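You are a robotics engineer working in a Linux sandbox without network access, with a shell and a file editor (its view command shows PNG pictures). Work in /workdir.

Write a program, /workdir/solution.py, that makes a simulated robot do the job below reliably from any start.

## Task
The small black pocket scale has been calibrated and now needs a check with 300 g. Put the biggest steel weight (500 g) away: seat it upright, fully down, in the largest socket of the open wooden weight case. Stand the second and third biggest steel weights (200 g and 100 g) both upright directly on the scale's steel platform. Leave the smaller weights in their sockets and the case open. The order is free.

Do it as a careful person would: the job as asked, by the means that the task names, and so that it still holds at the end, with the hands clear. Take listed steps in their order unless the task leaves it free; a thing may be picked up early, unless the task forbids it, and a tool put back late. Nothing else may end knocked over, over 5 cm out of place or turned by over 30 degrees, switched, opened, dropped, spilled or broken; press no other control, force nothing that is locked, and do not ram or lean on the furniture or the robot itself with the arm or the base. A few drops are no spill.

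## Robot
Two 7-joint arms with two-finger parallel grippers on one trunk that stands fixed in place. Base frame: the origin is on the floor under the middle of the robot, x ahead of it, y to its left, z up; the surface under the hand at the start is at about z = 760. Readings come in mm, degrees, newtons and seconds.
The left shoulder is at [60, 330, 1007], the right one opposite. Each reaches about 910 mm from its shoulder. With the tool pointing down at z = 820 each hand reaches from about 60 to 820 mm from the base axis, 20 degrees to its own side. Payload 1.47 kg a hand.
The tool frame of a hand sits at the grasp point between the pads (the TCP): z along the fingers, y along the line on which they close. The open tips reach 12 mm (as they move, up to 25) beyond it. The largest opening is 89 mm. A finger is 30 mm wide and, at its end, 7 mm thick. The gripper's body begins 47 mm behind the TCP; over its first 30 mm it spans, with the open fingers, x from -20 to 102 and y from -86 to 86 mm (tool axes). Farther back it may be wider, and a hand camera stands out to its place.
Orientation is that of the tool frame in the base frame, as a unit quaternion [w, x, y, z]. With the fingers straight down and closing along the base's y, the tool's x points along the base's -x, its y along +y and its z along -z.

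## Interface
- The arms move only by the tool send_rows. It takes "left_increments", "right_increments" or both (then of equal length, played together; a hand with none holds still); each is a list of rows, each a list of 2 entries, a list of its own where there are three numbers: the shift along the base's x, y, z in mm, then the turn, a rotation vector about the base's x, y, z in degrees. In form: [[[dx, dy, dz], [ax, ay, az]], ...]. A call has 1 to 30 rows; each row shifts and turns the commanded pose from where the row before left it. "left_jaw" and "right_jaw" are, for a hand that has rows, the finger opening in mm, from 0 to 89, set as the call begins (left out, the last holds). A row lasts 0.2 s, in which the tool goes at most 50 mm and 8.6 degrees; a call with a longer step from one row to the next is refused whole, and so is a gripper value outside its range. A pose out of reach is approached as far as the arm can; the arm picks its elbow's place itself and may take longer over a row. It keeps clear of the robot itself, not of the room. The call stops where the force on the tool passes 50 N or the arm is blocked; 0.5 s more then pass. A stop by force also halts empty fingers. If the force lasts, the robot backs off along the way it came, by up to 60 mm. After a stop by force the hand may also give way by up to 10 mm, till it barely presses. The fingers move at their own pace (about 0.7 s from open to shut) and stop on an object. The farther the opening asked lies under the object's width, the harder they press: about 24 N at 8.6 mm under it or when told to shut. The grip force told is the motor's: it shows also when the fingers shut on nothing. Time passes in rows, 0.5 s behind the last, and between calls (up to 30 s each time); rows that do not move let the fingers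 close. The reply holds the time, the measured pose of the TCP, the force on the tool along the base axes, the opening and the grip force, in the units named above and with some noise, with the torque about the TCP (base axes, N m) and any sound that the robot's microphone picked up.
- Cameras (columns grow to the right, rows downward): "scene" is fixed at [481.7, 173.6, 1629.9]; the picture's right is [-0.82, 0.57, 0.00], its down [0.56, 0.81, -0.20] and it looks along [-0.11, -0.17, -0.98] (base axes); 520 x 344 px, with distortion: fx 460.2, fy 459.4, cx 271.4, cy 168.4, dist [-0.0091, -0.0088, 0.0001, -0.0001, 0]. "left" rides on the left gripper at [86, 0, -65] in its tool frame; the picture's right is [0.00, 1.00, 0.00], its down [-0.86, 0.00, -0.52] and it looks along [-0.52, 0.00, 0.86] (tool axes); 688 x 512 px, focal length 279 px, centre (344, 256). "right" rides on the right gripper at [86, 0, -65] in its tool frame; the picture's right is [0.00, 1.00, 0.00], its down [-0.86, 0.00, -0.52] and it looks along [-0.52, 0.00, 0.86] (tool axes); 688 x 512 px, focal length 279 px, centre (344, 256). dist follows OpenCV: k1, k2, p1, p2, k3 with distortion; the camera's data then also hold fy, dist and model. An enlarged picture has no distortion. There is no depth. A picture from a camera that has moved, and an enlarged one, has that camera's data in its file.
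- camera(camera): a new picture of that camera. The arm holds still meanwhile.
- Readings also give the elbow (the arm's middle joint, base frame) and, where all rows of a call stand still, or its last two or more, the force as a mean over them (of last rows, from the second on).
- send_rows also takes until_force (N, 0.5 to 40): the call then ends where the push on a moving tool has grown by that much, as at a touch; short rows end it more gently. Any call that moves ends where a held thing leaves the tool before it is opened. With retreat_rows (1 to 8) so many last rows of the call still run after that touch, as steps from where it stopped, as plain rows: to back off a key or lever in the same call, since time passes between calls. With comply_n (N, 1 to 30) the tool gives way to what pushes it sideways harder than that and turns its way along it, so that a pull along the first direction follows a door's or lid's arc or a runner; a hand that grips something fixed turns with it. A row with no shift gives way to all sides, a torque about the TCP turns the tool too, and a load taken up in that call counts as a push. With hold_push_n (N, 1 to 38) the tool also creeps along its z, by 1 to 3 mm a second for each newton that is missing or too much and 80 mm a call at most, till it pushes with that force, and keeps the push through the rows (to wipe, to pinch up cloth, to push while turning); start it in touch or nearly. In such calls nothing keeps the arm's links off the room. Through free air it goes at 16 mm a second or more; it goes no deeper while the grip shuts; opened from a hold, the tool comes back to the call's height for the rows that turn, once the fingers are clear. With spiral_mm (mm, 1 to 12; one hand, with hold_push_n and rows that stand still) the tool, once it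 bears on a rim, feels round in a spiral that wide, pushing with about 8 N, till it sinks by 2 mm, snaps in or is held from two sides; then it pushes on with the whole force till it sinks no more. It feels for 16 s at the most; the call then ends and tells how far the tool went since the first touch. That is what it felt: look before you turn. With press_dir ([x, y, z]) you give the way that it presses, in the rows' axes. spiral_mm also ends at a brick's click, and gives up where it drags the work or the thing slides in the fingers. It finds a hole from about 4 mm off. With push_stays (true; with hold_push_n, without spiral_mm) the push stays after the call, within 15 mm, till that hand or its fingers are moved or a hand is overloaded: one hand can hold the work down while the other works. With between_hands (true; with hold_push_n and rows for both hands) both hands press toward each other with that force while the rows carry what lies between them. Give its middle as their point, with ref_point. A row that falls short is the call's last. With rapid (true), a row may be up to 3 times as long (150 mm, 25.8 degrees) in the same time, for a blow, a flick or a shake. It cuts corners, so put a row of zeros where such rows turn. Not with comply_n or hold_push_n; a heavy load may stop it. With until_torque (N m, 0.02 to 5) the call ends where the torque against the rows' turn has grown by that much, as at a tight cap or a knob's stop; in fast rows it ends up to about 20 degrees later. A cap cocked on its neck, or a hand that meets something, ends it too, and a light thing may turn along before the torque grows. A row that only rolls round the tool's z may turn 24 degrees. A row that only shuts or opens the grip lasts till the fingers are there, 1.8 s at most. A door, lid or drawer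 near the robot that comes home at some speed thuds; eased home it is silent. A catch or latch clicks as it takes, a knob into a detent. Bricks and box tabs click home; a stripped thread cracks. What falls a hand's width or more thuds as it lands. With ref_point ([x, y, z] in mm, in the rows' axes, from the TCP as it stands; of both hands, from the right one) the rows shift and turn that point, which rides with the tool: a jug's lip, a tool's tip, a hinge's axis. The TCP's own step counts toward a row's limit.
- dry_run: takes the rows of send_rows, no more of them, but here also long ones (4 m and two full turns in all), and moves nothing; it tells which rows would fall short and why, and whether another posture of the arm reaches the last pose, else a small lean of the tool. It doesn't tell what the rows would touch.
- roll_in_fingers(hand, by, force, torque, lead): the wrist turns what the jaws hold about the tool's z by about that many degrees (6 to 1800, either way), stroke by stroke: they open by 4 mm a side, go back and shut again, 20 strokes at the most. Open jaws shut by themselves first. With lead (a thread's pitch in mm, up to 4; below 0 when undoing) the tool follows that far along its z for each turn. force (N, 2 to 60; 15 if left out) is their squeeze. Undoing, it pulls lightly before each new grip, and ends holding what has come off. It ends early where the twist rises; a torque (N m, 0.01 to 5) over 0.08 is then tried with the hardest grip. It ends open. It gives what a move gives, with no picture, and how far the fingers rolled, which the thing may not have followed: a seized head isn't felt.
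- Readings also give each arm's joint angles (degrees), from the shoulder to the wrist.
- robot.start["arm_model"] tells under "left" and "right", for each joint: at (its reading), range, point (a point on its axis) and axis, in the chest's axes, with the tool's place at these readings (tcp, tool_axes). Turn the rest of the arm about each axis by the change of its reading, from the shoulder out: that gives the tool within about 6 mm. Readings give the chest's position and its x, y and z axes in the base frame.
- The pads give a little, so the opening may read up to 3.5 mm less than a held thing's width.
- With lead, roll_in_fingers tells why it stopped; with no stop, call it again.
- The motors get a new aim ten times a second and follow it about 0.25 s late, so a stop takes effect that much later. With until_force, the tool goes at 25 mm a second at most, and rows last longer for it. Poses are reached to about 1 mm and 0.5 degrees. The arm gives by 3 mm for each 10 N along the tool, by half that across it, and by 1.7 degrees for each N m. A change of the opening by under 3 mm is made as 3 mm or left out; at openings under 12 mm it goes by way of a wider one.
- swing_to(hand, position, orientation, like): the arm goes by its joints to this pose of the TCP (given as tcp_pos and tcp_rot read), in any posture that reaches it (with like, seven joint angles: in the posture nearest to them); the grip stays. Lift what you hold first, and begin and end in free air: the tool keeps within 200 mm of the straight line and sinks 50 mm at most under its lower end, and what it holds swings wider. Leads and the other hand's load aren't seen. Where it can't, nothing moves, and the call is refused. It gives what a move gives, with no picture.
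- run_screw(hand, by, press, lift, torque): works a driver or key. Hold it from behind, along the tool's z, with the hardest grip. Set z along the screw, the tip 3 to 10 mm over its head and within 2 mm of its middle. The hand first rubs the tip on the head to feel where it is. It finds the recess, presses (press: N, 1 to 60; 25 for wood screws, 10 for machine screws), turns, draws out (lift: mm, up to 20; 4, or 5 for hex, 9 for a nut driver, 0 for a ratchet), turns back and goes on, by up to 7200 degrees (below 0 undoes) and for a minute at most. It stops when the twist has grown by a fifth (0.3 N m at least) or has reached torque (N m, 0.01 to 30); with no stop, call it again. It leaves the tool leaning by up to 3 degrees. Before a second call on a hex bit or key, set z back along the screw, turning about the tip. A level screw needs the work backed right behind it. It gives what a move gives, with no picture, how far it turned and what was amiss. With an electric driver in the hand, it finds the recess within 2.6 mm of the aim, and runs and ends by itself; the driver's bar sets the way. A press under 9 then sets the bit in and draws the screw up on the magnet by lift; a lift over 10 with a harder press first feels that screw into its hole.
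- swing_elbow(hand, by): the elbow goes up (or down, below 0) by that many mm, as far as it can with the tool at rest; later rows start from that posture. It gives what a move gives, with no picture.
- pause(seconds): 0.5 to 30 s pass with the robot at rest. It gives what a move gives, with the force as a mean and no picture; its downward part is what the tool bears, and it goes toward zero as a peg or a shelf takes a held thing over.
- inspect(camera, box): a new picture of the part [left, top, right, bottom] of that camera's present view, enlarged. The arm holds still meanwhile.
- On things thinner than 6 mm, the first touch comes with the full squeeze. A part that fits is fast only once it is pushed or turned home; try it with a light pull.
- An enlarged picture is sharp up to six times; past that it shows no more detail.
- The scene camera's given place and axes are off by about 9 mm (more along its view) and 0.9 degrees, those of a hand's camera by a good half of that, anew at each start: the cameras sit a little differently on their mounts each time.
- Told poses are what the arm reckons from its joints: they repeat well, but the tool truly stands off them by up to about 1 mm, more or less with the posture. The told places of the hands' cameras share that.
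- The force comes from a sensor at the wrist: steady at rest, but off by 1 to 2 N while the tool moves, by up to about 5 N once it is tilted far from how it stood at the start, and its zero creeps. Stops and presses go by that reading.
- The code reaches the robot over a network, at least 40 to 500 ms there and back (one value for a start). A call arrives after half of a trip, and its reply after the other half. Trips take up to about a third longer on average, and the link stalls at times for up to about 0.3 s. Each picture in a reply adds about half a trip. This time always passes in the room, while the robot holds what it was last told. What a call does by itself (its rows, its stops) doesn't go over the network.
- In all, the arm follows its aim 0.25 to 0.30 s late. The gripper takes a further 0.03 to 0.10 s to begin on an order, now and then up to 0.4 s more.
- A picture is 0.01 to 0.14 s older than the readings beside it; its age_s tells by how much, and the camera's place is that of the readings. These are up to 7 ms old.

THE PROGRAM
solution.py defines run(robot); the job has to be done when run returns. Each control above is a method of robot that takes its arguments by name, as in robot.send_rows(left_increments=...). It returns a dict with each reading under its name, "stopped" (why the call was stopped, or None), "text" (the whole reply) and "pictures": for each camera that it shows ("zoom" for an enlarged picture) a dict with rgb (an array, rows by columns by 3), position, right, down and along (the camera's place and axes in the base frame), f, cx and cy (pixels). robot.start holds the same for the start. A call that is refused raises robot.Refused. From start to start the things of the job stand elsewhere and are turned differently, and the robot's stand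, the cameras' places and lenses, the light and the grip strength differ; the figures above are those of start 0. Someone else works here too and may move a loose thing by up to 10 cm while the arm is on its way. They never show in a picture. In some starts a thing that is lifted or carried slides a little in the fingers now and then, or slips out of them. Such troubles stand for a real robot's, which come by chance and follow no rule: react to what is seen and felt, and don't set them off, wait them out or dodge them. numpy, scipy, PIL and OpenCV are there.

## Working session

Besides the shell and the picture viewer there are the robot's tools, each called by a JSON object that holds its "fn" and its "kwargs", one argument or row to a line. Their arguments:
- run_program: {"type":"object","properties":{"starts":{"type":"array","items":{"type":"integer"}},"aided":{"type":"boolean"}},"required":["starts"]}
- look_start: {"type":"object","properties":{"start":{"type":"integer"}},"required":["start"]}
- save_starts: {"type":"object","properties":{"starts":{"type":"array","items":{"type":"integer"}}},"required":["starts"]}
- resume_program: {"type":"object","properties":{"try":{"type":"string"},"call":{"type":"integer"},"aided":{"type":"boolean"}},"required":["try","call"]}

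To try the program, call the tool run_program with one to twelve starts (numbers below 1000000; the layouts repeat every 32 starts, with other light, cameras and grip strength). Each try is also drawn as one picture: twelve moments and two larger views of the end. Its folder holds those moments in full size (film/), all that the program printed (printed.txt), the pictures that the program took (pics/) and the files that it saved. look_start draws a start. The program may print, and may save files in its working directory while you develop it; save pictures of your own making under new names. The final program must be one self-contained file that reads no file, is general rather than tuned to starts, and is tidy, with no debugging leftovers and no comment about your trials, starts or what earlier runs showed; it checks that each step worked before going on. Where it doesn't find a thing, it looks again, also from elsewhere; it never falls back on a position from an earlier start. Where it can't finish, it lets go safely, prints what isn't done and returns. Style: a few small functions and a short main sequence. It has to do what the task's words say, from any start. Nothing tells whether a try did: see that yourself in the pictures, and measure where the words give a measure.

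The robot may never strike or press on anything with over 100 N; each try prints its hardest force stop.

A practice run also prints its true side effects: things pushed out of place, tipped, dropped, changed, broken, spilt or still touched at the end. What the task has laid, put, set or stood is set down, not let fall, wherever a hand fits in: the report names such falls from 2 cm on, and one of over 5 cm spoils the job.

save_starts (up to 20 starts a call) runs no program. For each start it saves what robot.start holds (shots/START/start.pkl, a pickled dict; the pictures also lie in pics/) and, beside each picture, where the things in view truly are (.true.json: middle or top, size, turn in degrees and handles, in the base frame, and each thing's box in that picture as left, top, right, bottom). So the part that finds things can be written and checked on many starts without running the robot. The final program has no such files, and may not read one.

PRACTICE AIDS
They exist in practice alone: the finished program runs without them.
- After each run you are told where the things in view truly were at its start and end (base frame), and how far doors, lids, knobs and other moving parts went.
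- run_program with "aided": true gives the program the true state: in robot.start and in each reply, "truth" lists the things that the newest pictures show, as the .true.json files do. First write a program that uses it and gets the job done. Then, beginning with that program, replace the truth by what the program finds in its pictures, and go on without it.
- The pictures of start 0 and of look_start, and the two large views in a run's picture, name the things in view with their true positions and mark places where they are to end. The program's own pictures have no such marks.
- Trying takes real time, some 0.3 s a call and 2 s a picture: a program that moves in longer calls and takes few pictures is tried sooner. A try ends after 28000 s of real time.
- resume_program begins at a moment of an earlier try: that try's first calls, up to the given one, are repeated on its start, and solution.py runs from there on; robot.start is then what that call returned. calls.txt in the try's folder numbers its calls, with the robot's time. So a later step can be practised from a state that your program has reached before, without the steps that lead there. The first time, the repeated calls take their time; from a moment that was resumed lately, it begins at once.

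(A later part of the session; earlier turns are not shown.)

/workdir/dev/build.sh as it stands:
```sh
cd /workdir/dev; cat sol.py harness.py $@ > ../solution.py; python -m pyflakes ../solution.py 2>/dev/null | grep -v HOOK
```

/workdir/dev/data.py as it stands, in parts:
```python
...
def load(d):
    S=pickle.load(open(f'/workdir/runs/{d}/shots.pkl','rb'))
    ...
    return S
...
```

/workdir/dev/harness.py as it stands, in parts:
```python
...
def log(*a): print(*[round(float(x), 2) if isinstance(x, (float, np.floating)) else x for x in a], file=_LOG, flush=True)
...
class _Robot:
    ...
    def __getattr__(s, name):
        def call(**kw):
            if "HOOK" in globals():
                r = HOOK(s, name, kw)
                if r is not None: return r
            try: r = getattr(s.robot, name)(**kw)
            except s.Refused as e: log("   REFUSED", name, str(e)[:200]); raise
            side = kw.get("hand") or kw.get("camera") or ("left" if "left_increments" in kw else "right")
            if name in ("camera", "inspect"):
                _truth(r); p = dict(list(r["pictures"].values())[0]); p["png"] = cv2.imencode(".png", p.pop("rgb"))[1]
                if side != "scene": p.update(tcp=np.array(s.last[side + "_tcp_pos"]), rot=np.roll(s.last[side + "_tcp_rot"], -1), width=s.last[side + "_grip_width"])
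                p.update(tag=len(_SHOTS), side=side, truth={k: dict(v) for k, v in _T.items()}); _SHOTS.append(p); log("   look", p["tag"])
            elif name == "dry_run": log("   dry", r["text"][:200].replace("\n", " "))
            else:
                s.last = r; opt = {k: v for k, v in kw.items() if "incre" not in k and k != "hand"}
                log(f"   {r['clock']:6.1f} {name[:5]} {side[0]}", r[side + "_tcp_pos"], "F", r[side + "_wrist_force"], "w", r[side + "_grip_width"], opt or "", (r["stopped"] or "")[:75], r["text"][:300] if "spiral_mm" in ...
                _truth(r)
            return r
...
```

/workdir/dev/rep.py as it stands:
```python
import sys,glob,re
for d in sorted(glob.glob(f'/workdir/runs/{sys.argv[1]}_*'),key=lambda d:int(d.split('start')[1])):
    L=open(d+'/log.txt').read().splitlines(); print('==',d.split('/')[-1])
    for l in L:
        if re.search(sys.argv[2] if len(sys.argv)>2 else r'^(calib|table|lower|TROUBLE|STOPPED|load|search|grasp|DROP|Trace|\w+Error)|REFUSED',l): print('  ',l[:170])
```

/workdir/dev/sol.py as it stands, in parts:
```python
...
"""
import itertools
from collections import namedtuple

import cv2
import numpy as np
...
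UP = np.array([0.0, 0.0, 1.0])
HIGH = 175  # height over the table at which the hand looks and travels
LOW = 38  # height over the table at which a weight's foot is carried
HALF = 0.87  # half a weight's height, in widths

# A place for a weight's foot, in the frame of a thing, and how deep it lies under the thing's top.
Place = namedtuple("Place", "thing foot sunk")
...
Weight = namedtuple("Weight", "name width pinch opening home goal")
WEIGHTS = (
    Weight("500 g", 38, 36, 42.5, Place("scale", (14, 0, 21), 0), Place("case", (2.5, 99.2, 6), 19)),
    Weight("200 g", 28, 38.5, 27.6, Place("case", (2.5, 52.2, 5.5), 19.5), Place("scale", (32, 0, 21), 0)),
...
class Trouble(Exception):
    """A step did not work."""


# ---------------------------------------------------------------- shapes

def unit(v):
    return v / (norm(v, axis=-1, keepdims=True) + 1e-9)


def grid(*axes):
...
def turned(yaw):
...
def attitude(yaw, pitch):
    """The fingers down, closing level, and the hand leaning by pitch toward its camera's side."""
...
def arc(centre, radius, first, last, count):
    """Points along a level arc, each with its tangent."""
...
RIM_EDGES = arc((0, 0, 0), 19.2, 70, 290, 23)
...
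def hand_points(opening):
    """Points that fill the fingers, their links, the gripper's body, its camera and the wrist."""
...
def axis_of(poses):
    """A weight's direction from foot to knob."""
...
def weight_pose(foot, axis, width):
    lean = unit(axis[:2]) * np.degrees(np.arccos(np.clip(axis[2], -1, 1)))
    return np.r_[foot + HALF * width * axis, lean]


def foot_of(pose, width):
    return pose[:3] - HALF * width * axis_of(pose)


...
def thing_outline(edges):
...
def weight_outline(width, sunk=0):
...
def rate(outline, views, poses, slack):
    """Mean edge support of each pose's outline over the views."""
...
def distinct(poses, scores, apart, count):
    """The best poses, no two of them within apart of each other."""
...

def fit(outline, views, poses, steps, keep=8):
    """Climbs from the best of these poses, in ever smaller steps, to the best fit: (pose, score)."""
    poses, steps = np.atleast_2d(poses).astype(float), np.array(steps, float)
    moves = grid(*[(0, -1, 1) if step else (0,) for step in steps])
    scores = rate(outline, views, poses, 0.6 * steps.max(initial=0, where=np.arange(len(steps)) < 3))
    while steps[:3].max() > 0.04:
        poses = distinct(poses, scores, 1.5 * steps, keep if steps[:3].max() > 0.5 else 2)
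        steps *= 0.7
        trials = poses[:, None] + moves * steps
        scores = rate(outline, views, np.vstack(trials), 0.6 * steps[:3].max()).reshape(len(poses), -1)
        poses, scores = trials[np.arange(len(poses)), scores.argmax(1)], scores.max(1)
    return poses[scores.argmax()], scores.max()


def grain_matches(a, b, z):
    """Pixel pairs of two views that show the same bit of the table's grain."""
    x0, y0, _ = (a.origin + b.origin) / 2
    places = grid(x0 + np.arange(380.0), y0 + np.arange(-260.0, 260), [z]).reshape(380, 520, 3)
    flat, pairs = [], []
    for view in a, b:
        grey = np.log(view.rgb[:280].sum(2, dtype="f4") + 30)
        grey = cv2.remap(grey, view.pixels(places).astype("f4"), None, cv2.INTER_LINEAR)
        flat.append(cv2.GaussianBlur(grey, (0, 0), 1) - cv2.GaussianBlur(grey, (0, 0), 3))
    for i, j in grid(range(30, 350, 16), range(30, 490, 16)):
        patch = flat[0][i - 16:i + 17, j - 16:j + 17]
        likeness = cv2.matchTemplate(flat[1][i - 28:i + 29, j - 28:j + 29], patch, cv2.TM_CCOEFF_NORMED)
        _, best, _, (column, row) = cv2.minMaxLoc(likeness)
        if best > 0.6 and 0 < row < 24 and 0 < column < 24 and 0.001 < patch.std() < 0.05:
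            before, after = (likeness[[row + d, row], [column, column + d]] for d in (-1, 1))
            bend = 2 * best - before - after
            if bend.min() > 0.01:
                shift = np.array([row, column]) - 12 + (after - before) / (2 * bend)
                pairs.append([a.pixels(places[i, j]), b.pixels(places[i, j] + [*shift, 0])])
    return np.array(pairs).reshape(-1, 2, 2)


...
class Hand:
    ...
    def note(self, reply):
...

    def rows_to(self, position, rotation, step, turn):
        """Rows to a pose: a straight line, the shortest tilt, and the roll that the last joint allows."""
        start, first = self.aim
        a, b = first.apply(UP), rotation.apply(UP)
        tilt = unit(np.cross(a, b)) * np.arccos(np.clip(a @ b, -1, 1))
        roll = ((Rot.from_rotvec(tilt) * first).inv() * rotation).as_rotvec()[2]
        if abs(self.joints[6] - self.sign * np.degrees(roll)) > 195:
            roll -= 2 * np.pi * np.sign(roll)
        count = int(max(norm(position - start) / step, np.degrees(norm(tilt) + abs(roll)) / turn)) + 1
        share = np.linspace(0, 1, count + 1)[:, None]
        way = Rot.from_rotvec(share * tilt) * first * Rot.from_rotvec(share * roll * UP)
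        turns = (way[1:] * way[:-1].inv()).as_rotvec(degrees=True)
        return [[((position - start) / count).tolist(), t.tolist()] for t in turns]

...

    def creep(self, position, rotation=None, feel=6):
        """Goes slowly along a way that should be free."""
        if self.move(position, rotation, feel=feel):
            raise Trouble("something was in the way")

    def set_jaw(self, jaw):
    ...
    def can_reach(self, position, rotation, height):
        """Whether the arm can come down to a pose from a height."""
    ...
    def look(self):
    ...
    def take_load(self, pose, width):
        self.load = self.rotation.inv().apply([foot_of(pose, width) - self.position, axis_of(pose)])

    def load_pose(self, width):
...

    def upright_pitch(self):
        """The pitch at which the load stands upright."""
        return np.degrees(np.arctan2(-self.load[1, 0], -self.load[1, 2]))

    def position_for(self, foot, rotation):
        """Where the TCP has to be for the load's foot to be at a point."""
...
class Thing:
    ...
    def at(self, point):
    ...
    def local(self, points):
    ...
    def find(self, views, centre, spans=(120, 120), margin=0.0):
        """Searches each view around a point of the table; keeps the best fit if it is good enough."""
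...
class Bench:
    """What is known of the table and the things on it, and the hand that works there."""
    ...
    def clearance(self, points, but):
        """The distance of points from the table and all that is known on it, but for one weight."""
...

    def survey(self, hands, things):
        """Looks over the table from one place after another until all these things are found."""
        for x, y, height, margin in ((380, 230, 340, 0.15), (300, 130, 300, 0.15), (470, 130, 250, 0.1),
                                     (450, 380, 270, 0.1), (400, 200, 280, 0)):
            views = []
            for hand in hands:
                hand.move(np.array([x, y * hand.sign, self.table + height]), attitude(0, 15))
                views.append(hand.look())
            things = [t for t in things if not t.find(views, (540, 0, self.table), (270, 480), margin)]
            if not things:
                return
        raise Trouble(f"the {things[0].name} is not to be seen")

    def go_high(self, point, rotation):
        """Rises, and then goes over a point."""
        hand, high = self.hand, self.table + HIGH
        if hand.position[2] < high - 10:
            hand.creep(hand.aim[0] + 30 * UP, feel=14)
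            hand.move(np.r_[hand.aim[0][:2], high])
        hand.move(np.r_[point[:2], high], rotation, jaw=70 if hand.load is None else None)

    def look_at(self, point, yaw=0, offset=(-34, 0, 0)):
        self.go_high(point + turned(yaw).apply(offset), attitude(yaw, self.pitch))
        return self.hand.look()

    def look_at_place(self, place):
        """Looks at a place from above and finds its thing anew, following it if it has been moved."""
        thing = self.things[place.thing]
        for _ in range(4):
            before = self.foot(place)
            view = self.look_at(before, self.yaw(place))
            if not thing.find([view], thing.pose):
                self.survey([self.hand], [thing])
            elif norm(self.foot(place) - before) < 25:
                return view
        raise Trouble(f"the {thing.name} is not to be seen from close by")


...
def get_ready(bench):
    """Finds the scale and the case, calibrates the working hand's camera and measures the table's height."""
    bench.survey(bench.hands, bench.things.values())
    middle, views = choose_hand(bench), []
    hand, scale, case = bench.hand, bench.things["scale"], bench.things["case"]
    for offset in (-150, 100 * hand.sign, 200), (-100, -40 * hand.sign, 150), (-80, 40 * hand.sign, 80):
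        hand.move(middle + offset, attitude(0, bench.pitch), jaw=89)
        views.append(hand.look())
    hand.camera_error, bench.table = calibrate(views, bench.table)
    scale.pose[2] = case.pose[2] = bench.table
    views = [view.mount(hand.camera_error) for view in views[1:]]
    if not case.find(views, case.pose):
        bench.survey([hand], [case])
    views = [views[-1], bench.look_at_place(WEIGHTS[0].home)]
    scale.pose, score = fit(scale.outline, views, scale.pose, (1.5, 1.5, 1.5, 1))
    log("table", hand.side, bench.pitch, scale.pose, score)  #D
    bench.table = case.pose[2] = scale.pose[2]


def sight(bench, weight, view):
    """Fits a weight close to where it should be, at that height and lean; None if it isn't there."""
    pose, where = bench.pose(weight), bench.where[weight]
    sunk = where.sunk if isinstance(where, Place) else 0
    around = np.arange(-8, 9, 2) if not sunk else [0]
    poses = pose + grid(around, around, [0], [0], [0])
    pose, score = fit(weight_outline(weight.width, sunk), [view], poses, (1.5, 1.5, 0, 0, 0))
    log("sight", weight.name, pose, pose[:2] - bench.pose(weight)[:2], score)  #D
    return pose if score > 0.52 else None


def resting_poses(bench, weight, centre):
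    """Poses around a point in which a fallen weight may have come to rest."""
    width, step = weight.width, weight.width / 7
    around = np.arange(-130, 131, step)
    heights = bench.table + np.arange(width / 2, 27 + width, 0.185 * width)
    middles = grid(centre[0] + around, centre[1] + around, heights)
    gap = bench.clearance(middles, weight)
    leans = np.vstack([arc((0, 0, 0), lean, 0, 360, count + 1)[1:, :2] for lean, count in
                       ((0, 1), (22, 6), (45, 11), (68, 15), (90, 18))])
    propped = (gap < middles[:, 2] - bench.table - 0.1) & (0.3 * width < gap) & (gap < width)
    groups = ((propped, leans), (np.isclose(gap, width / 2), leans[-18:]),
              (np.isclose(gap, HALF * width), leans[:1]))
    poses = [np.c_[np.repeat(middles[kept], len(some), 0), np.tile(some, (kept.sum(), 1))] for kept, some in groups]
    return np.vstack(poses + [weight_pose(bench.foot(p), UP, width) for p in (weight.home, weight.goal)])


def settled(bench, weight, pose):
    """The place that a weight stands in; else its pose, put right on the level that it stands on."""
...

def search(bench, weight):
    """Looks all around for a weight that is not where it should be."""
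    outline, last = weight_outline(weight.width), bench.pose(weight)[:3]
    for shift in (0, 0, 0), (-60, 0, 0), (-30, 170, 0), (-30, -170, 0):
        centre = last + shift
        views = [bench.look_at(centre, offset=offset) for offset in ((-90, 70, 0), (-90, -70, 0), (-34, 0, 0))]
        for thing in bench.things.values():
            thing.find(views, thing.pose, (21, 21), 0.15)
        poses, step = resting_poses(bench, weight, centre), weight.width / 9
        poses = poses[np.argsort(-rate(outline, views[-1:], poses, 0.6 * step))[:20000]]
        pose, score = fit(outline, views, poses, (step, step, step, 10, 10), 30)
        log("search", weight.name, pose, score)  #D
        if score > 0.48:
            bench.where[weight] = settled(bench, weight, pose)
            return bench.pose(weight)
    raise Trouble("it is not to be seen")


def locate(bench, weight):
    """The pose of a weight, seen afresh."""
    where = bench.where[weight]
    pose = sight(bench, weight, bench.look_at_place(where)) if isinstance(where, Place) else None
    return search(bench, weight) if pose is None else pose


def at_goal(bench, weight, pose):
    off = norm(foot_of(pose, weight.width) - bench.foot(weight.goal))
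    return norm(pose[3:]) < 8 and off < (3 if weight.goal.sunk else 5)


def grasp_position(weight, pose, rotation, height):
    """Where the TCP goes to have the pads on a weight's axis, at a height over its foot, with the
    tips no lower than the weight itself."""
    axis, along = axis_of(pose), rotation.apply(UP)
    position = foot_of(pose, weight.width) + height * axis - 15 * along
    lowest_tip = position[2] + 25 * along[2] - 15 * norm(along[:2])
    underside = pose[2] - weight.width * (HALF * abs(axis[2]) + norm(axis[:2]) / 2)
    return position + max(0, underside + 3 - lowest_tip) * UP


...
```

View /workdir/dev/m.png

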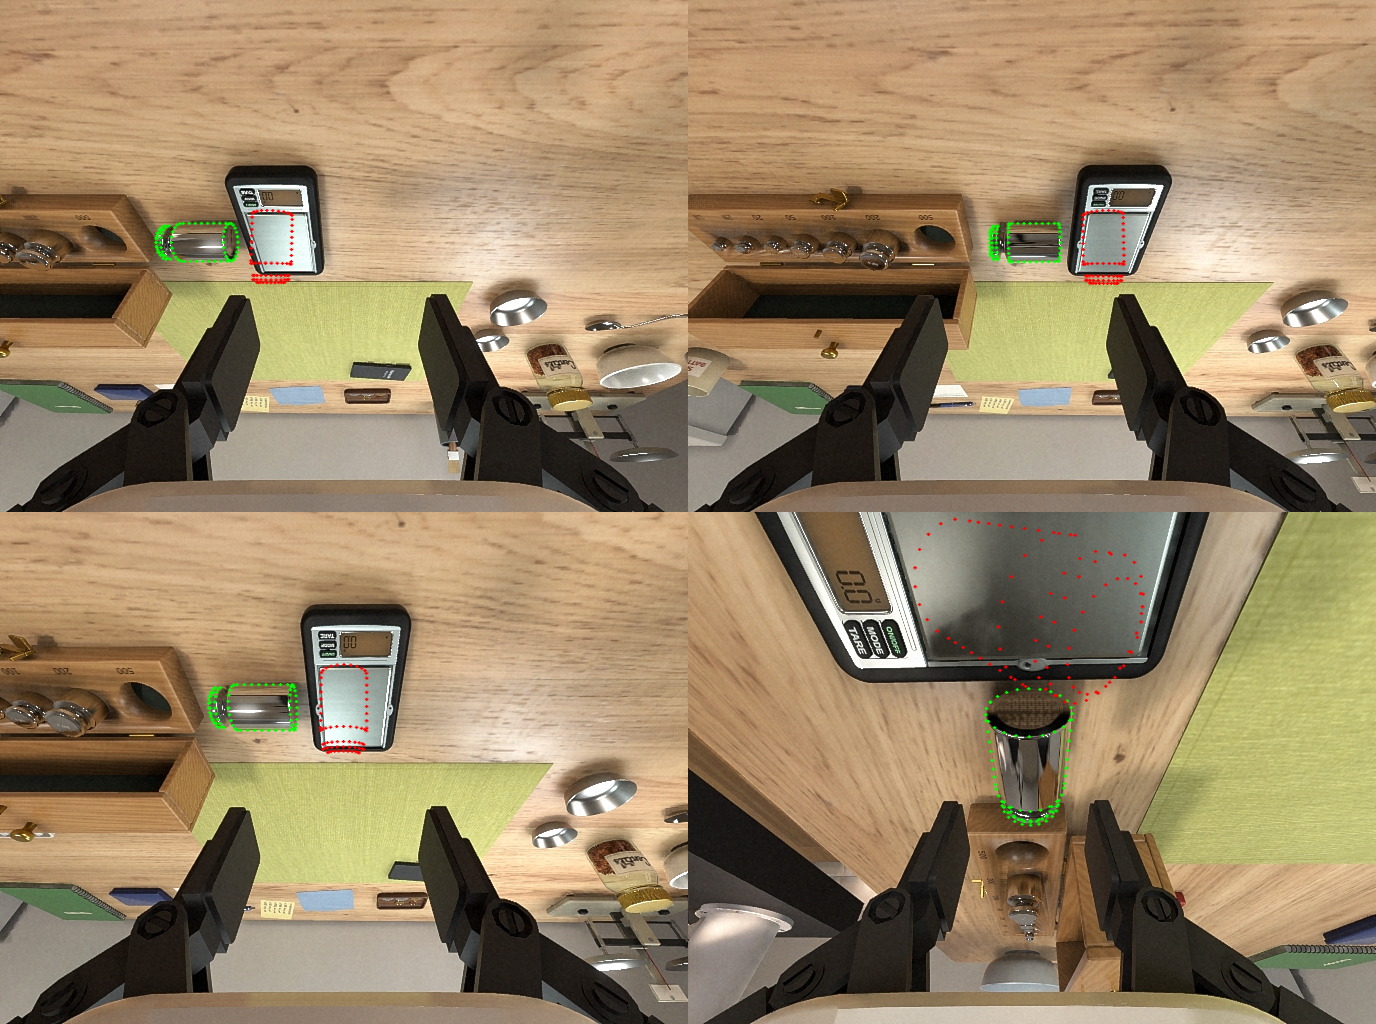

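```bash
cd /workdir/dev; cp sol.py sol_v1.py; python - <<'EOF'
s=open('sol.py').read()
def rep(a,b,n=1):
    global s
    assert s.count(a)==n,(s.count(a),a)
    s=s.replace(a,b)
def between(a,b,new):
    global s
    i=s.index(a); j=s.index(b,i) if b else len(s)
    s=s[:i]+new+s[j:]
rep("import itertools\nfrom collections import namedtuple\n","import itertools\nfrom collections import namedtuple\nfrom contextlib import suppress\n")
rep('''HALF = 0.87  # half a weight's height, in widths
''','''HALF = 0.87  # half a weight's height, in widths
POSTURE = [60, -25, -22, 115, -10, 88, -140]  # joint angles with the elbow up and the wrist unwound
''')
rep('''WEIGHTS = (
''','''# The TCP's offset from a weight's middle, the opening to come with, and the size between the pads.
Grasp = namedtuple("Grasp", "rotation offset opening size")
WEIGHTS = (
''')
rep('''    """A step did not work."""
''','''    """A step did not work."""


class FellShort(Trouble):
    """The arm did not reach a pose."""
''')
between("def fit(","def grain_matches",'''def fit(outline, views, poses, steps, keep=8, doubt=lambda poses: 0):
    """Climbs from the best of these poses, in ever smaller steps, to the best fit: (pose, score).
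    What makes a pose unlikely is taken off its score as doubt."""
    poses, steps = np.atleast_2d(poses).astype(float), np.array(steps, float)
    moves = grid(*[(0, -1, 1) if step else (0,) for step in steps])
    scores = rate(outline, views, poses, 0.6 * steps[:3].max()) - doubt(poses)
    while steps[:3].max() > 0.04:
        poses = distinct(poses, scores, 1.5 * steps, keep if steps[:3].max() > 0.5 else 2)
        steps *= 0.7
        trials = np.vstack(poses[:, None] + moves * steps)
        scores = rate(outline, views, trials, 0.6 * steps[:3].max()) - doubt(trials)
        best = scores.reshape(len(poses), -1).argmax(1) + len(moves) * np.arange(len(poses))
        poses, scores = trials[best], scores[best]
    return poses[scores.argmax()], scores.max()


''')
between("    def rows_to(","    def creep(",'''    def way(self, start, end, step, turn):
        """Poses between two poses: a straight line, the shortest tilt, and the roll that the last joint allows."""
        a, b = start[1].apply(UP), end[1].apply(UP)
        tilt = unit(np.cross(a, b)) * np.arccos(np.clip(a @ b, -1, 1))
        roll = ((Rot.from_rotvec(tilt) * start[1]).inv() * end[1]).as_rotvec()[2]
        if abs(self.joints[6] - self.sign * np.degrees(roll)) > 195:
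            roll -= 2 * np.pi * np.sign(roll)
        count = int(max(norm(end[0] - start[0]) / step, np.degrees(norm(tilt) + abs(roll)) / turn)) + 1
        share = np.linspace(0, 1, count + 1)[:, None]
        return (start[0] + share * (end[0] - start[0]),
                Rot.from_rotvec(share * tilt) * start[1] * Rot.from_rotvec(share * roll * UP))

    def rows_to(self, position, rotation, step, turn):
        positions, rotations = self.way(self.aim, (position, rotation), step, turn)
        turns = (rotations[1:] * rotations[:-1].inv()).as_rotvec(degrees=True)
        return np.stack([np.diff(positions, axis=0), turns], 1).tolist()

    def send(self, rows, jaw=None, feel=None):
        """Plays rows; tells whether they were ended by the touch asked for."""
        options = {f"{self.side}_increments": rows, f"{self.side}_jaw": jaw, "until_force": feel}
        reply, before = self.robot.send_rows(**{k: v for k, v in options.items() if v is not None}), self.opening
        self.note(reply)
        if reply["stopped"]:
            self.aim = self.position, self.rotation
        else:
            for shift, turn in rows:
                self.aim = self.aim[0] + shift, Rot.from_rotvec(turn, degrees=True) * self.aim[1]
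        if self.load is not None and abs(self.opening - before) > 1.5:
            raise Trouble("it slipped in the fingers")
        if reply["stopped"] and not feel:
            raise Trouble(reply["stopped"])
        return bool(reply["stopped"])

    def move(self, position, rotation=None, jaw=None, feel=None, step=35):
        """Goes to a pose. With feel it goes slowly, ends at a push of so many newtons and tells if it did."""
        rotation = self.aim[1] if rotation is None else rotation
        rows = self.rows_to(position, rotation, min(step, 10) if feel else step, 7)
        if any(self.send(rows[i:i + 30], jaw, feel) for i in range(0, len(rows), 30)):
            return True
        if norm(self.position - position) > 4 or (self.rotation * rotation.inv()).magnitude() > 0.05:
            self.aim = self.position, self.rotation
            raise FellShort("the arm fell short")
        if not feel:
            self.aim = position + 0.3 * (self.position - position), rotation
        return False

    def unwind(self, height):
        """Goes to a pose high up before the robot, and there brings the arm into its usual posture."""
        position, rotation = np.array([380, 230 * self.sign, height]), attitude(0, 15)
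        with suppress(FellShort):
            self.move(position, rotation)
        if np.abs(self.joints - POSTURE).max() > 50:
            with suppress(self.robot.Refused):
                self.note(self.robot.swing_to(hand=self.side, position=position.tolist(), like=POSTURE,
                                              orientation=np.roll(rotation.as_quat(), 1).tolist()))
                self.aim = self.position, self.rotation

''')
rep('''    def upright_pitch(self):
        """The pitch at which the load stands upright."""
        return np.degrees(np.arctan2(-self.load[1, 0], -self.load[1, 2]))
''','''    def upright_pitch(self):
        """The pitch at which the load stands upright; 180 if it is held end to end."""
        x, y, z = self.load[1]
        return np.degrees(np.arctan2(-x, -z)) if abs(y) < 0.5 else 180
''')
rep('''        self.load = self.rotation.inv().apply([foot_of(pose, width) - self.position, axis_of(pose)])
''','''        """Notes how a weight sits in the fingers. The pads set it square to the line on which they close."""
        middle, axis = self.rotation.inv().apply([pose[:3] - self.position, axis_of(pose)])
        axis = unit(axis * ([1, 0, 1] if abs(axis[1]) < 0.5 else [0, 1, 0]))
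        self.load = np.array([middle - HALF * width * axis, axis])
''')
between("    def survey(","    def look_at_place",'''    def survey(self, hands, things):
        """Looks over the table from one place after another until all these things are found."""
        for x, y, height, margin in ((380, 230, 340, 0.15), (300, 130, 300, 0.15), (470, 130, 250, 0.1),
                                     (450, 380, 270, 0.1), (400, 200, 280, 0)):
            for hand in hands:
                with suppress(FellShort):
                    hand.move(np.array([x, y * hand.sign, self.table + height]), attitude(0, 15))
            views = [hand.look() for hand in hands]
            things = [t for t in things if not t.find(views, (540, 0, self.table), (270, 480), margin)]
            if not things:
                return
        raise Trouble(f"the {things[0].name} is not to be seen")

    def rise(self):
        hand, high = self.hand, self.table + HIGH
        if hand.position[2] < high - 10:
            hand.creep(hand.aim[0] + 30 * UP, feel=14)
            hand.move(np.r_[hand.aim[0][:2], high])

    def go_over(self, point, rotation):
        self.rise()
        self.hand.move(np.r_[point[:2], self.table + HIGH], rotation, jaw=70 if self.hand.load is None else None)

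    def look_at(self, point, yaw=0, offset=(-34, 0, 0)):
        with suppress(FellShort):
            self.go_over(point + turned(yaw).apply(offset), attitude(yaw, self.pitch))
        return self.hand.look()

''')
rep('''    bench.survey(bench.hands, bench.things.values())
''','''    for hand in bench.hands:
        hand.unwind(bench.table + 340)
    bench.survey(bench.hands, bench.things.values())
''')
between("def sight(bench","def resting_poses",'''def sight(bench, weight, view):
    """Fits a weight close to where it should be; None if it isn't there."""
    pose, where = bench.pose(weight), bench.where[weight]
    sunk = where.sunk if isinstance(where, Place) else 0
    around, lean = [0] if sunk else np.arange(-8, 9, 2), 2 if pose[3:].any() else 0
    poses = pose + grid(around, around, [0], [0], [0])
    pose, score = fit(weight_outline(weight.width, sunk), [view], poses, (1.5, 1.5, 0, lean, lean))
    log("sight", weight.name, pose, pose[:2] - bench.pose(weight)[:2], score)  #D
    return pose if score > (0.42 if lean else 0.52) else None


def unrest(bench, weight, poses):
    """By how many mm a weight in these poses would sink into things or float, away from its own places."""
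    width, feet = weight.width, foot_of(poses, weight.width)
    gap = np.min([bench.clearance(feet + z * width * axis_of(poses), weight) for z in (0.5, 0.78)], 0) - width / 2
    away = np.min([norm(feet - bench.foot(place), axis=-1) for place in (weight.home, weight.goal)], 0)
    return np.maximum(0, np.minimum(np.maximum(-gap - 2, gap - 0.2 * width), away - 3))


''')
between("def search(","def at_goal",'''def search(bench, weight):
    """Looks all around for a weight that is not where it should be."""
    outline, last = weight_outline(weight.width), bench.pose(weight)
    bench.where[weight] = last
    for shift in (0, 0, 0), (-60, 0, 0), (-30, 170, 0), (-30, -170, 0):
        centre = last[:3] + shift
        views = [bench.look_at(centre, offset=offset) for offset in ((-90, 70, 0), (-90, -70, 0), (-34, 0, 0))]
        for thing in bench.things.values():
            thing.find(views, thing.pose, (21, 21), 0.15)
        poses, step = resting_poses(bench, weight, centre), weight.width / 9
        poses = poses[unrest(bench, weight, poses) < step]
        poses = poses[np.argsort(-rate(outline, views[-1:], poses, 0.6 * step))[:20000]]
        pose, score = fit(outline, views, poses, (step, step, step, 10, 10), 30,
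                          lambda poses: 0.05 * unrest(bench, weight, poses))
        log("search", weight.name, pose, score)  #D
        if score > 0.45:
            bench.where[weight] = settled(bench, weight, pose)
            return bench.pose(weight)
    raise Trouble("it is not to be seen")


def locate(bench, weight):
    """The pose of a weight, seen afresh."""
    where = bench.where[weight]
    pose = sight(bench, weight, bench.look_at_place(where)) if isinstance(where, Place) else None
    return search(bench, weight) if pose is None else pose


''')
between("def grasp_position(",None,'''def grasp_offset(weight, pose, rotation, height):
    """Where the TCP goes, from a weight's middle, to have the pads on its axis at a height over its
    foot, with the tips no lower than the weight itself."""
    axis, along = axis_of(pose), rotation.apply(UP)
    offset = (height - HALF * weight.width) * axis - 15 * along
    lowest_tip = offset[2] + 25 * along[2] - 15 * norm(along[:2])
    underside = -weight.width * (HALF * abs(axis[2]) + norm(axis[:2]) / 2)
    return offset + max(0, underside + 3 - lowest_tip) * UP


def grasps(bench, weight, pose):
    """The ways to grip a free weight, the better first: those that can be turned upright into the
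    working attitude, open wide, sit on its middle and turn the hand little."""
    width, lean, heading = weight.width, norm(pose[3:]), np.degrees(np.arctan2(pose[4], pose[3]))
    usual, ranked = attitude(bench.yaw(weight.goal), bench.pitch), []
    sides = [(heading, -lean), (heading + 180, lean)] if lean else [
        (bench.yaw(weight.goal) + turn, 0) for turn in range(-150, 181, 30)]
    ways = [(attitude(yaw, pitch), 0.95 * width + 10 * np.cos(np.radians(pitch - tilt)), width,
             0 if 0 <= pitch - tilt <= 36 else 2)
            for yaw, tilt in sides for pitch in (bench.pitch, 0, 30, -20, -40, -60)]
    if lean > 80:
        ways += [(attitude(heading + turn, 0), HALF * width, 2 * HALF * width, 3) for turn in (90, -90)]
    for (rotation, height, size, cost), spare, shift in itertools.product(ways, (14, 8, 4), (0, 7, -7)):
        offset = grasp_offset(weight, pose, rotation, height) + rotation.apply([shift, 0, 0])
        cost += (rotation * usual.inv()).magnitude() / 4 + abs(shift) / 10 - spare / 10
        ranked.append((cost, Grasp(rotation, offset, size + spare, size)))
    return [grasp for _, grasp in sorted(ranked, key=lambda pair: pair[0])]


def choose_grasp(bench, weight, pose):
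    """The best way to grip a weight that the arm reaches and that leaves the hand room."""
    where = bench.where[weight]
    if isinstance(where, Place) and where.sunk:
        rotation, height = attitude(bench.yaw(where), bench.pitch), weight.pinch + 10 / np.cos(np.radians(bench.pitch))
        return Grasp(rotation, grasp_offset(weight, pose, rotation, height), weight.opening, weight.width)
    for room, grasp in itertools.product((2.5, 0.5), grasps(bench, weight, pose)):
        position = pose[:3] + grasp.offset
        if (bench.clearance(position + grasp.rotation.apply(hand_points(grasp.opening)), weight).min() > room
                and bench.hand.can_reach(position, grasp.rotation, bench.table + HIGH)):
            log("grasp", room, (grasp.rotation * attitude(0, 0).inv()).as_euler("yzx", degrees=True), *grasp[1:])  #D
            return grasp
    raise Trouble("the fingers find no room around it")


def pick(bench, weight, pose):
    """Grips a weight, after a last look from close by."""
    hand, above, grasp = bench.hand, (weight.width + 5) * UP, choose_grasp(bench, weight, pose)
    bench.go_over(pose[:3] + grasp.offset, grasp.rotation)
    hand.set_jaw(grasp.opening)
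    hand.creep(pose[:3] + grasp.offset + above)
    pose = sight(bench, weight, hand.look())
    if pose is None:
        bench.where[weight] = bench.pose(weight)
        raise Trouble("it was not there at the last look")
    position = pose[:3] + grasp.offset
    hand.creep(position + above)
    if hand.move(position, feel=4, step=3) and hand.position[2] > position[2] + 5:
        raise Trouble("the fingers did not get around it")
    hand.set_jaw(0)
    if not 0.8 * grasp.size < hand.opening < grasp.size + 3:
        hand.set_jaw(max(grasp.opening, hand.opening + 4))
        raise Trouble("the fingers did not close on it")
    hand.take_load(pose, weight.width)
    bench.where[weight] = pose


def check_load(hand, weight, view):
    """Measures how the weight sits in the fingers now. It may well have slid down; a shift to the
    front or a tilt about the pads has to show clearly."""
    width, pose = weight.width, hand.load_pose(weight.width)
    across, pads = hand.rotation.apply([0, 1, 0]), hand.position + hand.rotation.apply(15 * UP)
    ways, outline = np.array([across, UP, np.cross(across, UP)]), weight_outline(width)

    def changed(changes):
        tilts = Rot.from_rotvec(changes[:, 3:] * across, degrees=True)
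        feet = pads + tilts.apply(foot_of(pose, width) - pads) + changes[:, :3] @ ways
        return weight_pose(feet, tilts.apply(axis_of(pose)), width)

    changes = grid([0], np.arange(-30, 5, 2), np.arange(-4, 5, 2), np.arange(-30, 31, 5))
    change, score = fit(lambda changes, view: outline(changed(changes), view), [view], changes, (1.5, 1.5, 1.5, 3),
                        doubt=lambda changes: np.abs(changes) @ [0.02, 0.005, 0.08, 0.015])
    log("load", weight.name, change, score)  #D
    if score > 0.35:
        hand.take_load(changed(change[None])[0], width)


def lift(bench, weight):
    """Raises the load clear of what it stands in or has met, and looks how it is held."""
    hand = bench.hand
    foot = foot_of(hand.load_pose(weight.width), weight.width)
    hand.creep(hand.aim[0] + max(bench.table + LOW - foot[2], 12) * UP, feel=14)
    check_load(hand, weight, hand.look())


def way_is_free(bench, weight, stops):
    """Whether the hand and its load keep clear of everything on their way through these poses."""
    hand, (foot, axis) = bench.hand, bench.hand.load
    ring = arc((0, 0, 0), weight.width / 2, 0, 360, 17)[:, :3] @ Rot.align_vectors([axis], [UP])[0].as_matrix().T
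    points = np.vstack([hand_points(hand.opening)] + [foot + ring + z * weight.width * axis for z in (0, 0.6, 1.2, 1.7)])
    return all(bench.clearance(position + rotation.apply(points), weight).min() > 3
               for start, end in zip(stops, stops[1:]) for position, rotation in zip(*hand.way(start, end, 10, 7)))


def carry(bench, weight, point, rotation):
    """Takes the load over a point by the lowest way that is free, so that it cannot fall far."""
    hand, case, (_, first) = bench.hand, bench.things["case"], bench.hand.aim
    foot = foot_of(hand.load_pose(weight.width), weight.width)
    round_case = [(case.at((-50, v, 0)), first) for v in (case.local(foot)[1], 125)]
    for height, detour in itertools.product(foot[2] + np.arange(0, 121, 15), ([], round_case)):
        stops = [(hand.position_for(np.r_[p[:2], height], r), r) for p, r in [(foot, first), *detour, (point, rotation)]]
        if way_is_free(bench, weight, stops):
            break
    log("carry", height - bench.table, len(detour))  #D
    for stop in stops + [(hand.position_for(np.r_[point[:2], bench.table + LOW], rotation), rotation)]:
        if norm(stop[0] - hand.aim[0]) > 2 or (stop[1] * hand.aim[1].inv()).magnitude() > 0.01:
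            hand.creep(*stop)


def sight_goal(bench, weight, view):
    """Where the weight's foot is to go, as this view shows it."""
    thing, sunk = bench.things[weight.goal.thing], weight.goal.sunk
    if not thing.find([view], thing.pose):
        bench.look_at_place(weight.goal)
        raise Trouble(f"the {thing.name} was not where it had been")
    goal = bench.foot(weight.goal)
    if sunk:
        rim, score = fit(thing_outline(RIM_EDGES), [view], np.r_[goal + sunk * UP, thing.pose[3]], (1, 1, 0, 0))
        log("rim", rim[:2] - goal[:2], score)  #D
        goal[:2] = rim[:2]
    return goal


def lower(hand, foot, sunk=0):
    """Lowers the load till it touches, most gently where it may meet an edge; tells if it got down."""
    rotation = hand.aim[1]
    for height, step, feel in (sunk + 3, 10, 3), (sunk - 4, 1, 3), (-8, 2, 7):
        if hand.move(hand.position_for(foot + height * UP, rotation), feel=feel, step=step):
            log("lower", hand.position - hand.position_for(foot, rotation))  #D
            return hand.position[2] < hand.position_for(foot, rotation)[2] + 6
    return False


def let_go(bench, weight):
    hand = bench.hand
    bench.where[weight], hand.load = hand.load_pose(weight.width), None
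    hand.set_jaw(hand.opening + 4.5)


def put(bench, weight, nudges):
    """Carries the held weight to its goal, sets it down there and lets go."""
    hand, place = bench.hand, weight.goal
    rotation = attitude(bench.yaw(place), hand.upright_pitch())
    carry(bench, weight, bench.foot(place), rotation)
    view = hand.look()
    check_load(hand, weight, view)
    goal, pose = sight_goal(bench, weight, view), hand.load_pose(weight.width)
    foot = foot_of(pose, weight.width)
    if norm(goal[:2] - foot[:2]) > 5 or norm(pose[3:]) > 3:
        raise Trouble("it was not upright over its place")
    goal += turned(bench.yaw(place)).apply([next(nudges), 0, 0])
    hand.creep(hand.position_for(np.r_[goal[:2], foot[2]], rotation))
    if not lower(hand, goal, place.sunk):
        raise Trouble("it did not go down in its place")
    let_go(bench, weight)
    bench.where[weight] = place


def put_aside(bench, weight):
    """Sets the held weight down between the case and the scale: upright if the wrist allows,
    else lying with its knob toward the robot, from where it can be righted."""
    hand, pitch, radius = bench.hand, bench.hand.upright_pitch(), weight.width / 2
    spots = np.linspace(*(bench.foot(place) for place in (WEIGHTS[0].home, WEIGHTS[0].goal)), 30)
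    spots[:, 2] = bench.table
    spot = spots[bench.clearance(spots + 50 * UP, weight).argmax()]
    if -65 < pitch < 40:
        rotation = attitude(0 if pitch > -10 else 180, pitch)
    else:
        axis = axis_of(hand.load_pose(weight.width))
        level = Rot.align_vectors([unit(axis * [1, 1, 0])], [axis])[0]
        rotation = turned(180 - np.degrees(np.arctan2(axis[1], axis[0]))) * level * hand.rotation
        spot += [radius, 0, radius]
    carry(bench, weight, spot, rotation)
    check_load(hand, weight, hand.look())
    if not lower(hand, spot):
        raise Trouble("it did not come down on the table")
    let_go(bench, weight)


def recover(bench, weight, trouble):
    """Notes where a weight left the fingers; gives an arm that fell short its usual posture back."""
    hand = bench.hand
    print(f"The {weight.name} weight: {trouble}.")
    log("TROUBLE", weight.name, trouble)  #D
    if hand.load is not None and hand.opening < 15:
        bench.where[weight], hand.load = hand.load_pose(weight.width), None
    if isinstance(trouble, FellShort):
        with suppress(Trouble):
            bench.rise()
            hand.unwind(bench.table + 300)


def bring(bench, weight):
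    """Works on a weight until it is seen at its goal."""
    hand, nudges = bench.hand, itertools.cycle([0, 1, -1, 2, -2])
    for _ in range(20):
        try:
            if hand.load is None:
                pose = locate(bench, weight)
                if at_goal(bench, weight, pose):
                    bench.where[weight] = weight.goal
                    return
                pick(bench, weight, pose)
            lift(bench, weight)
            if -5 < hand.upright_pitch() < 40:
                put(bench, weight, nudges)
            else:
                put_aside(bench, weight)
        except Trouble as trouble:
            recover(bench, weight, trouble)
    raise Trouble(f"the {weight.name} weight could not be brought to its place")


def withdraw(bench, weight):
    """Sets down a weight that is still held, aside or else right there, and takes the hand away."""
    hand = bench.hand
    if hand.load is not None:
        with suppress(Trouble):
            put_aside(bench, weight)
    if hand.load is not None:
        with suppress(Trouble):
            hand.move(np.r_[hand.aim[0][:2], bench.table], feel=5, step=3)
        let_go(bench, weight)
    with suppress(Trouble):
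        bench.rise()


def run(robot):
    bench, weight = Bench(robot), None
    try:
        get_ready(bench)
        for weight in WEIGHTS * 2:  # the second round makes sure that all still holds
            bring(bench, weight)
    except (Trouble, robot.Refused) as trouble:
        print(f"Stopped: {trouble}.")
        log("STOPPED", trouble)  #D
    withdraw(bench, weight)
    left = [f"the {weight.name} weight" for weight in WEIGHTS if bench.where[weight] is not weight.goal]
    print(f"Not in place: {', '.join(left)}." if left else "Done.")
''')
rep('''    lean = unit(axis[:2]) * np.degrees(np.arccos(np.clip(axis[2], -1, 1)))
    return np.r_[foot + HALF * width * axis, lean]''','''    lean = unit(axis[..., :2]) * np.degrees(np.arccos(np.clip(axis[..., 2:], -1, 1)))
    return np.concatenate([foot + HALF * width * axis, lean], -1)''')
rep('''    return pose[:3] - HALF * width * axis_of(pose)''','''    return pose[..., :3] - HALF * width * axis_of(pose)''')
open('sol.py','w').write(s)
h=open('harness.py').read()
h=h.replace('''"w", r[side + "_grip_width"], opt or "",''','''"w", r[side + "_grip_width"], "J", *[round(j) for j in r[side + "_joint angles"]], opt or "",''').replace('''r["text"][:300] if "spiral_mm" in kw else "")''','''*[l[:200] for l in r["text"].splitlines() if "out of reach" in l])''')
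open('harness.py','w').write(h)
EOF
sed -i 's/|load|search/|load|carry|search/' rep.py; sh build.sh; python -c "import scipy;print(scipy.__version__)"; grep -n "go_high" sol.py
```

```text
1.16.1
```

```bash
cd /workdir/dev; sed -i 's/if norm(self.position - position) > 4 or/if norm(self.position - position) > 5 or/; s/sides = \[(heading, -lean), (heading + 180, lean)\] if lean else \[/sides = [(heading, -lean), (heading + 180, lean)] if lean > 8 else [/' sol.py; sh build.sh
```

```text
(no output)
```

{"fn": "run_program", "kwargs": {
  "starts": [10,30,7],
  "aided": true
}}

```text
start 10: the program ran to its end; ended at 198 s after 160 calls; force stops 0; side effects: none; picture: runs/018_start10/film.png
truly, at the start (base frame, mm): calibration weight middle [584.0, 245.0, 814.0], turned -90.0 degrees; five hundred gram socket top [573.0, 74.0, 766.0], turned -90.0 degrees; two hundred gram weight middle [573.0, 27.0, 790.0], turned -109.0 degrees; pocket scale platform top [584.0, 245.0, 781.0], turned -90.0 degrees; hundred gram weight middle [573.0, -12.0, 788.0], turned -98.0 degrees; weight case lid middle [641.0, -25.0, 820.0], turned to 92.0 degrees (shut 0.0, open 92.0); case hook middle [531.0, -8.0, 775.0], turned to 70.0 degrees (shut 0.0, open 70.0); fifty gram weight middle [573.0, -46.0, 787.0], turned -87.0 degrees; twenty gram weight middle [573.0, -76.0, 787.0], turned -76.0 degrees; twenty gram weight middle [573.0, -103.0, 787.0], turned -65.0 degrees; weight case middle [570.0, -25.0, 773.0], turned -90.0 degrees; ten gram weight middle [573.0, -129.0, 787.0], turned -54.0 degrees; tare key middle [521.0, 225.0, 779.0], slid to -0.0 (shut 0.0, open 1.0); mode key middle [528.0, 225.0, 779.0], slid to -0.0 (shut 0.0, open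 1.0); power key middle [534.0, 225.0, 779.0], slid to -0.0 (shut 0.0, open 1.0); tester slider middle [695.0, -187.0, 777.0], slid to 0.0 (shut 0.0, open 20.0)
truly, at the end (base frame, mm): calibration weight middle [575.0, 163.0, 793.0], turned -87.0 degrees; five hundred gram socket top [573.0, 74.0, 766.0], turned -90.0 degrees; two hundred gram weight middle [573.0, 27.0, 790.0], turned -109.0 degrees; pocket scale platform top [584.0, 245.0, 781.0], turned -90.0 degrees; hundred gram weight middle [573.0, -12.0, 788.0], turned -98.0 degrees; power key middle [534.0, 225.0, 780.0], slid to -0.0 (shut 0.0, open 1.0); mode key middle [528.0, 225.0, 780.0], slid to -0.0 (shut 0.0, open 1.0); tare key middle [521.0, 225.0, 780.0], slid to -0.0 (shut 0.0, open 1.0); pocket scale middle [570.0, 245.0, 771.0], turned -90.0 degrees; weight case lid middle [641.0, -25.0, 820.0], turned to 92.0 degrees (shut 0.0, open 92.0); case hook middle [531.0, -8.0, 775.0], turned to 70.0 degrees (shut 0.0, open 70.0); weight case middle [570.0, -25.0, 773.0], turned -90.0 degrees; fifty gram weight middle [573.0, -46.0, 787.0], turned -87.0 degrees; twenty gram weight middle [573.0, -76.0, 787.0], turned -76.0 degrees; twenty gram weight middle [573.0, -103.0, 787.0], turned -65.0 degrees; woven mat middle [830.0, 130.0, 761.0], its own corners [[665.0, 360.0, 761.0], [665.0, -100.0, 761.0], [995.0, -100.0, 761.0], [995.0, 360.0, 761.0]], 100% lying open
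truly, parts that move: weight case lid turns from 0 (shut) to 92 (open) degrees: 92 at the start, 92 to 92 on the way, 92 at the end; case hook turns from 0 (shut) to 70 (open) degrees: 70 at the start, 70 to 70 on the way, 70 at the end; tare key slides from 0 (shut) to 1 (open) mm: -0 at the start, -0 to -0 on the way, -0 at the end; mode key slides from 0 (shut) to 1 (open) mm: -0 at the start, -0 to -0 on the way, -0 at the end; power key slides from 0 (shut) to 1 (open) mm: -0 at the start, -0 to -0 on the way, -0 at the end; tester slider slides from 0 (shut) to 20 (open) mm: 0 at the start, 0 to 0 on the way, 0 at the end
The 500 g weight: it slipped in the fingers.
The 500 g weight: it did not go down in its place.
The 500 g weight: it did not go down in its place.
The 500 g weight: it did not go down in its place.
The 500 g weight: it did not go down in its place.
The 500 g weight: it did not go down in its place.
The 500 g weight: it did not go down in its place.
The 500 g weight: it did not go down in its place.
The 500 g weight: it did not go down in its place.
The 500 g weight: it did not go down in its place.
The 500 g weight: it did not go down in its place.
The 500 g weight: it did not go down in its place.
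The 500 g weight: it did not go down in its place.
The 500 g weight: it did not go down in its place.
The 500 g weight: it did not go down in its place.
The 500 g weight: it did not go down in its place.
The 500 g weight: it did not go down in its place.
The 500 g weight: it did not go down in its place.
The 500 g weight: it did not go down in its place.
The 500 g weight: it did not go down in its place.
Stopped: the 500 g weight could not be brought to its place.
Not in place: the 500 g weight, the 200 g weight, the 100 g weight.

start 30: the program ran to its end; ended at 147 s after 97 calls; force stops 0; side effects: none; picture: runs/018_start30/film.png
truly, at the start (base frame, mm): calibration weight middle [534.0, 139.0, 814.0], turned -90.0 degrees; five hundred gram socket top [523.0, -32.0, 766.0], turned -90.0 degrees; two hundred gram weight middle [523.0, -79.0, 790.0], turned -109.0 degrees; pocket scale platform top [534.0, 139.0, 781.0], turned -90.0 degrees; hundred gram weight middle [523.0, -119.0, 788.0], turned -98.0 degrees; tare key middle [471.0, 119.0, 779.0], slid to -0.0 (shut 0.0, open 1.0); mode key middle [478.0, 119.0, 780.0], slid to -0.0 (shut 0.0, open 1.0); power key middle [484.0, 119.0, 780.0], slid to -0.0 (shut 0.0, open 1.0); pocket scale middle [520.0, 139.0, 771.0], turned -90.0 degrees; case hook middle [481.0, -114.0, 775.0], turned to 70.0 degrees (shut 0.0, open 70.0); fifty gram weight middle [523.0, -153.0, 787.0], turned -87.0 degrees; weight case lid middle [590.0, -131.0, 820.0], turned to 92.0 degrees (shut 0.0, open 92.0); twenty gram weight middle [523.0, -182.0, 787.0], turned -76.0 degrees; weight case middle [520.0, -131.0, 773.0], turned -90.0 degrees; twenty gram weight middle [523.0, -209.0, 787.0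], turned -65.0 degrees; ten gram weight middle [523.0, -235.0, 787.0], turned -54.0 degrees
truly, at the end (base frame, mm): calibration weight middle [522.0, -33.0, 799.0], turned -92.0 degrees; five hundred gram socket top [523.0, -32.0, 766.0], turned -90.0 degrees; two hundred gram weight middle [552.0, 139.0, 806.0], turned -110.0 degrees; pocket scale platform top [534.0, 139.0, 781.0], turned -90.0 degrees; hundred gram weight middle [515.0, 139.0, 801.0], turned -98.0 degrees; power key middle [484.0, 119.0, 779.0], slid to -0.0 (shut 0.0, open 1.0); mode key middle [478.0, 119.0, 779.0], slid to -0.0 (shut 0.0, open 1.0); tare key middle [471.0, 119.0, 779.0], slid to -0.0 (shut 0.0, open 1.0); pocket scale middle [520.0, 139.0, 771.0], turned -90.0 degrees; case hook middle [481.0, -114.0, 775.0], turned to 70.0 degrees (shut 0.0, open 70.0); weight case lid middle [590.0, -131.0, 820.0], turned to 92.0 degrees (shut 0.0, open 92.0); weight case middle [520.0, -131.0, 773.0], turned -90.0 degrees; fifty gram weight middle [523.0, -153.0, 787.0], turned -87.0 degrees; woven mat middle [780.0, 130.0, 761.0], its own corners [[615.0, 360.0, 761.0], [615.0, -100.0, 761.0], [945.0, -100.0, 761.0], [945.0, 360.0, 761.0]], 100% lying open; twenty gram weight middle [523.0, -182.0, 787.0], turned -76.0 degrees; weighing dish middle [655.0, 425.0, 771.0], turned -90.0 degrees
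truly, parts that move: tare key slides from 0 (shut) to 1 (open) mm: -0 at the start, -0 to -0 on the way, -0 at the end; mode key slides from 0 (shut) to 1 (open) mm: -0 at the start, -0 to -0 on the way, -0 at the end; power key slides from 0 (shut) to 1 (open) mm: -0 at the start, -0 to -0 on the way, -0 at the end; case hook turns from 0 (shut) to 70 (open) degrees: 70 at the start, 70 to 70 on the way, 70 at the end; weight case lid turns from 0 (shut) to 92 (open) degrees: 92 at the start, 92 to 92 on the way, 92 at the end; tester slider slides from 0 (shut) to 20 (open) mm: 0 at the start, 0 to 0 on the way, 0 at the end
The 500 g weight: it did not go down in its place.
Done.

start 7: the program ran to its end; ended at 182 s after 110 calls; force stops 0; side effects: none; picture: runs/018_start7/film.png
truly, at the start (base frame, mm): calibration weight middle [584.0, 324.0, 814.0], turned -90.0 degrees; five hundred gram socket top [573.0, 153.0, 766.0], turned -90.0 degrees; two hundred gram weight middle [573.0, 106.0, 790.0], turned -109.0 degrees; pocket scale platform top [584.0, 324.0, 781.0], turned -90.0 degrees; hundred gram weight middle [573.0, 67.0, 788.0], turned -98.0 degrees; twenty gram weight middle [573.0, 3.0, 787.0], turned -76.0 degrees; twenty gram weight middle [573.0, -24.0, 787.0], turned -65.0 degrees; fifty gram weight middle [573.0, 33.0, 787.0], turned -87.0 degrees; weight case lid middle [641.0, 54.0, 820.0], turned to 92.0 degrees (shut 0.0, open 92.0); ten gram weight middle [573.0, -50.0, 787.0], turned -54.0 degrees; case hook middle [531.0, 71.0, 775.0], turned to 70.0 degrees (shut 0.0, open 70.0); weight case middle [570.0, 54.0, 773.0], turned -90.0 degrees; tester slider middle [695.0, -187.0, 777.0], slid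 to 0.0 (shut 0.0, open 20.0)
truly, at the end (base frame, mm): calibration weight middle [573.0, 152.0, 799.0], turned -90.0 degrees; five hundred gram socket top [573.0, 153.0, 766.0], turned -90.0 degrees; two hundred gram weight middle [602.0, 324.0, 806.0], turned -109.0 degrees; pocket scale platform top [584.0, 324.0, 781.0], turned -90.0 degrees; hundred gram weight middle [566.0, 324.0, 801.0], turned -98.0 degrees; mode key middle [528.0, 304.0, 779.0], slid to -0.0 (shut 0.0, open 1.0); power key middle [534.0, 304.0, 779.0], slid to -0.0 (shut 0.0, open 1.0); tare key middle [521.0, 304.0, 779.0], slid to -0.0 (shut 0.0, open 1.0); pocket scale middle [570.0, 324.0, 771.0], turned -90.0 degrees; weighing dish middle [705.0, 425.0, 771.0], turned -90.0 degrees; case hook middle [531.0, 71.0, 775.0], turned to 70.0 degrees (shut 0.0, open 70.0); weight case lid middle [641.0, 54.0, 820.0], turned to 92.0 degrees (shut 0.0, open 92.0); weight case middle [570.0, 54.0, 773.0], turned -90.0 degrees; fifty gram weight middle [573.0, 32.0, 787.0], turned -87.0 degrees; small weighing dish middle [800.0, 425.0, 768.0], turned -90.0 degrees; twenty gram weight middle [573.0, 3.0, 787.0], turned -76.0 degrees
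truly, parts that move: weight case lid turns from 0 (shut) to 92 (open) degrees: 92 at the start, 92 to 92 on the way, 92 at the end; case hook turns from 0 (shut) to 70 (open) degrees: 70 at the start, 70 to 70 on the way, 70 at the end; tester slider slides from 0 (shut) to 20 (open) mm: 0 at the start, 0 to 0 on the way, 0 at the end; tare key slides from 0 (shut) to 1 (open) mm: -0 at the start, -0 to -0 on the way, -0 at the end; mode key slides from 0 (shut) to 1 (open) mm: -0 at the start, -0 to -0 on the way, -0 at the end; power key slides from 0 (shut) to 1 (open) mm: -0 at the start, -0 to -0 on the way, -0 at the end
The 100 g weight: it was not there at the last look.
Done.
```

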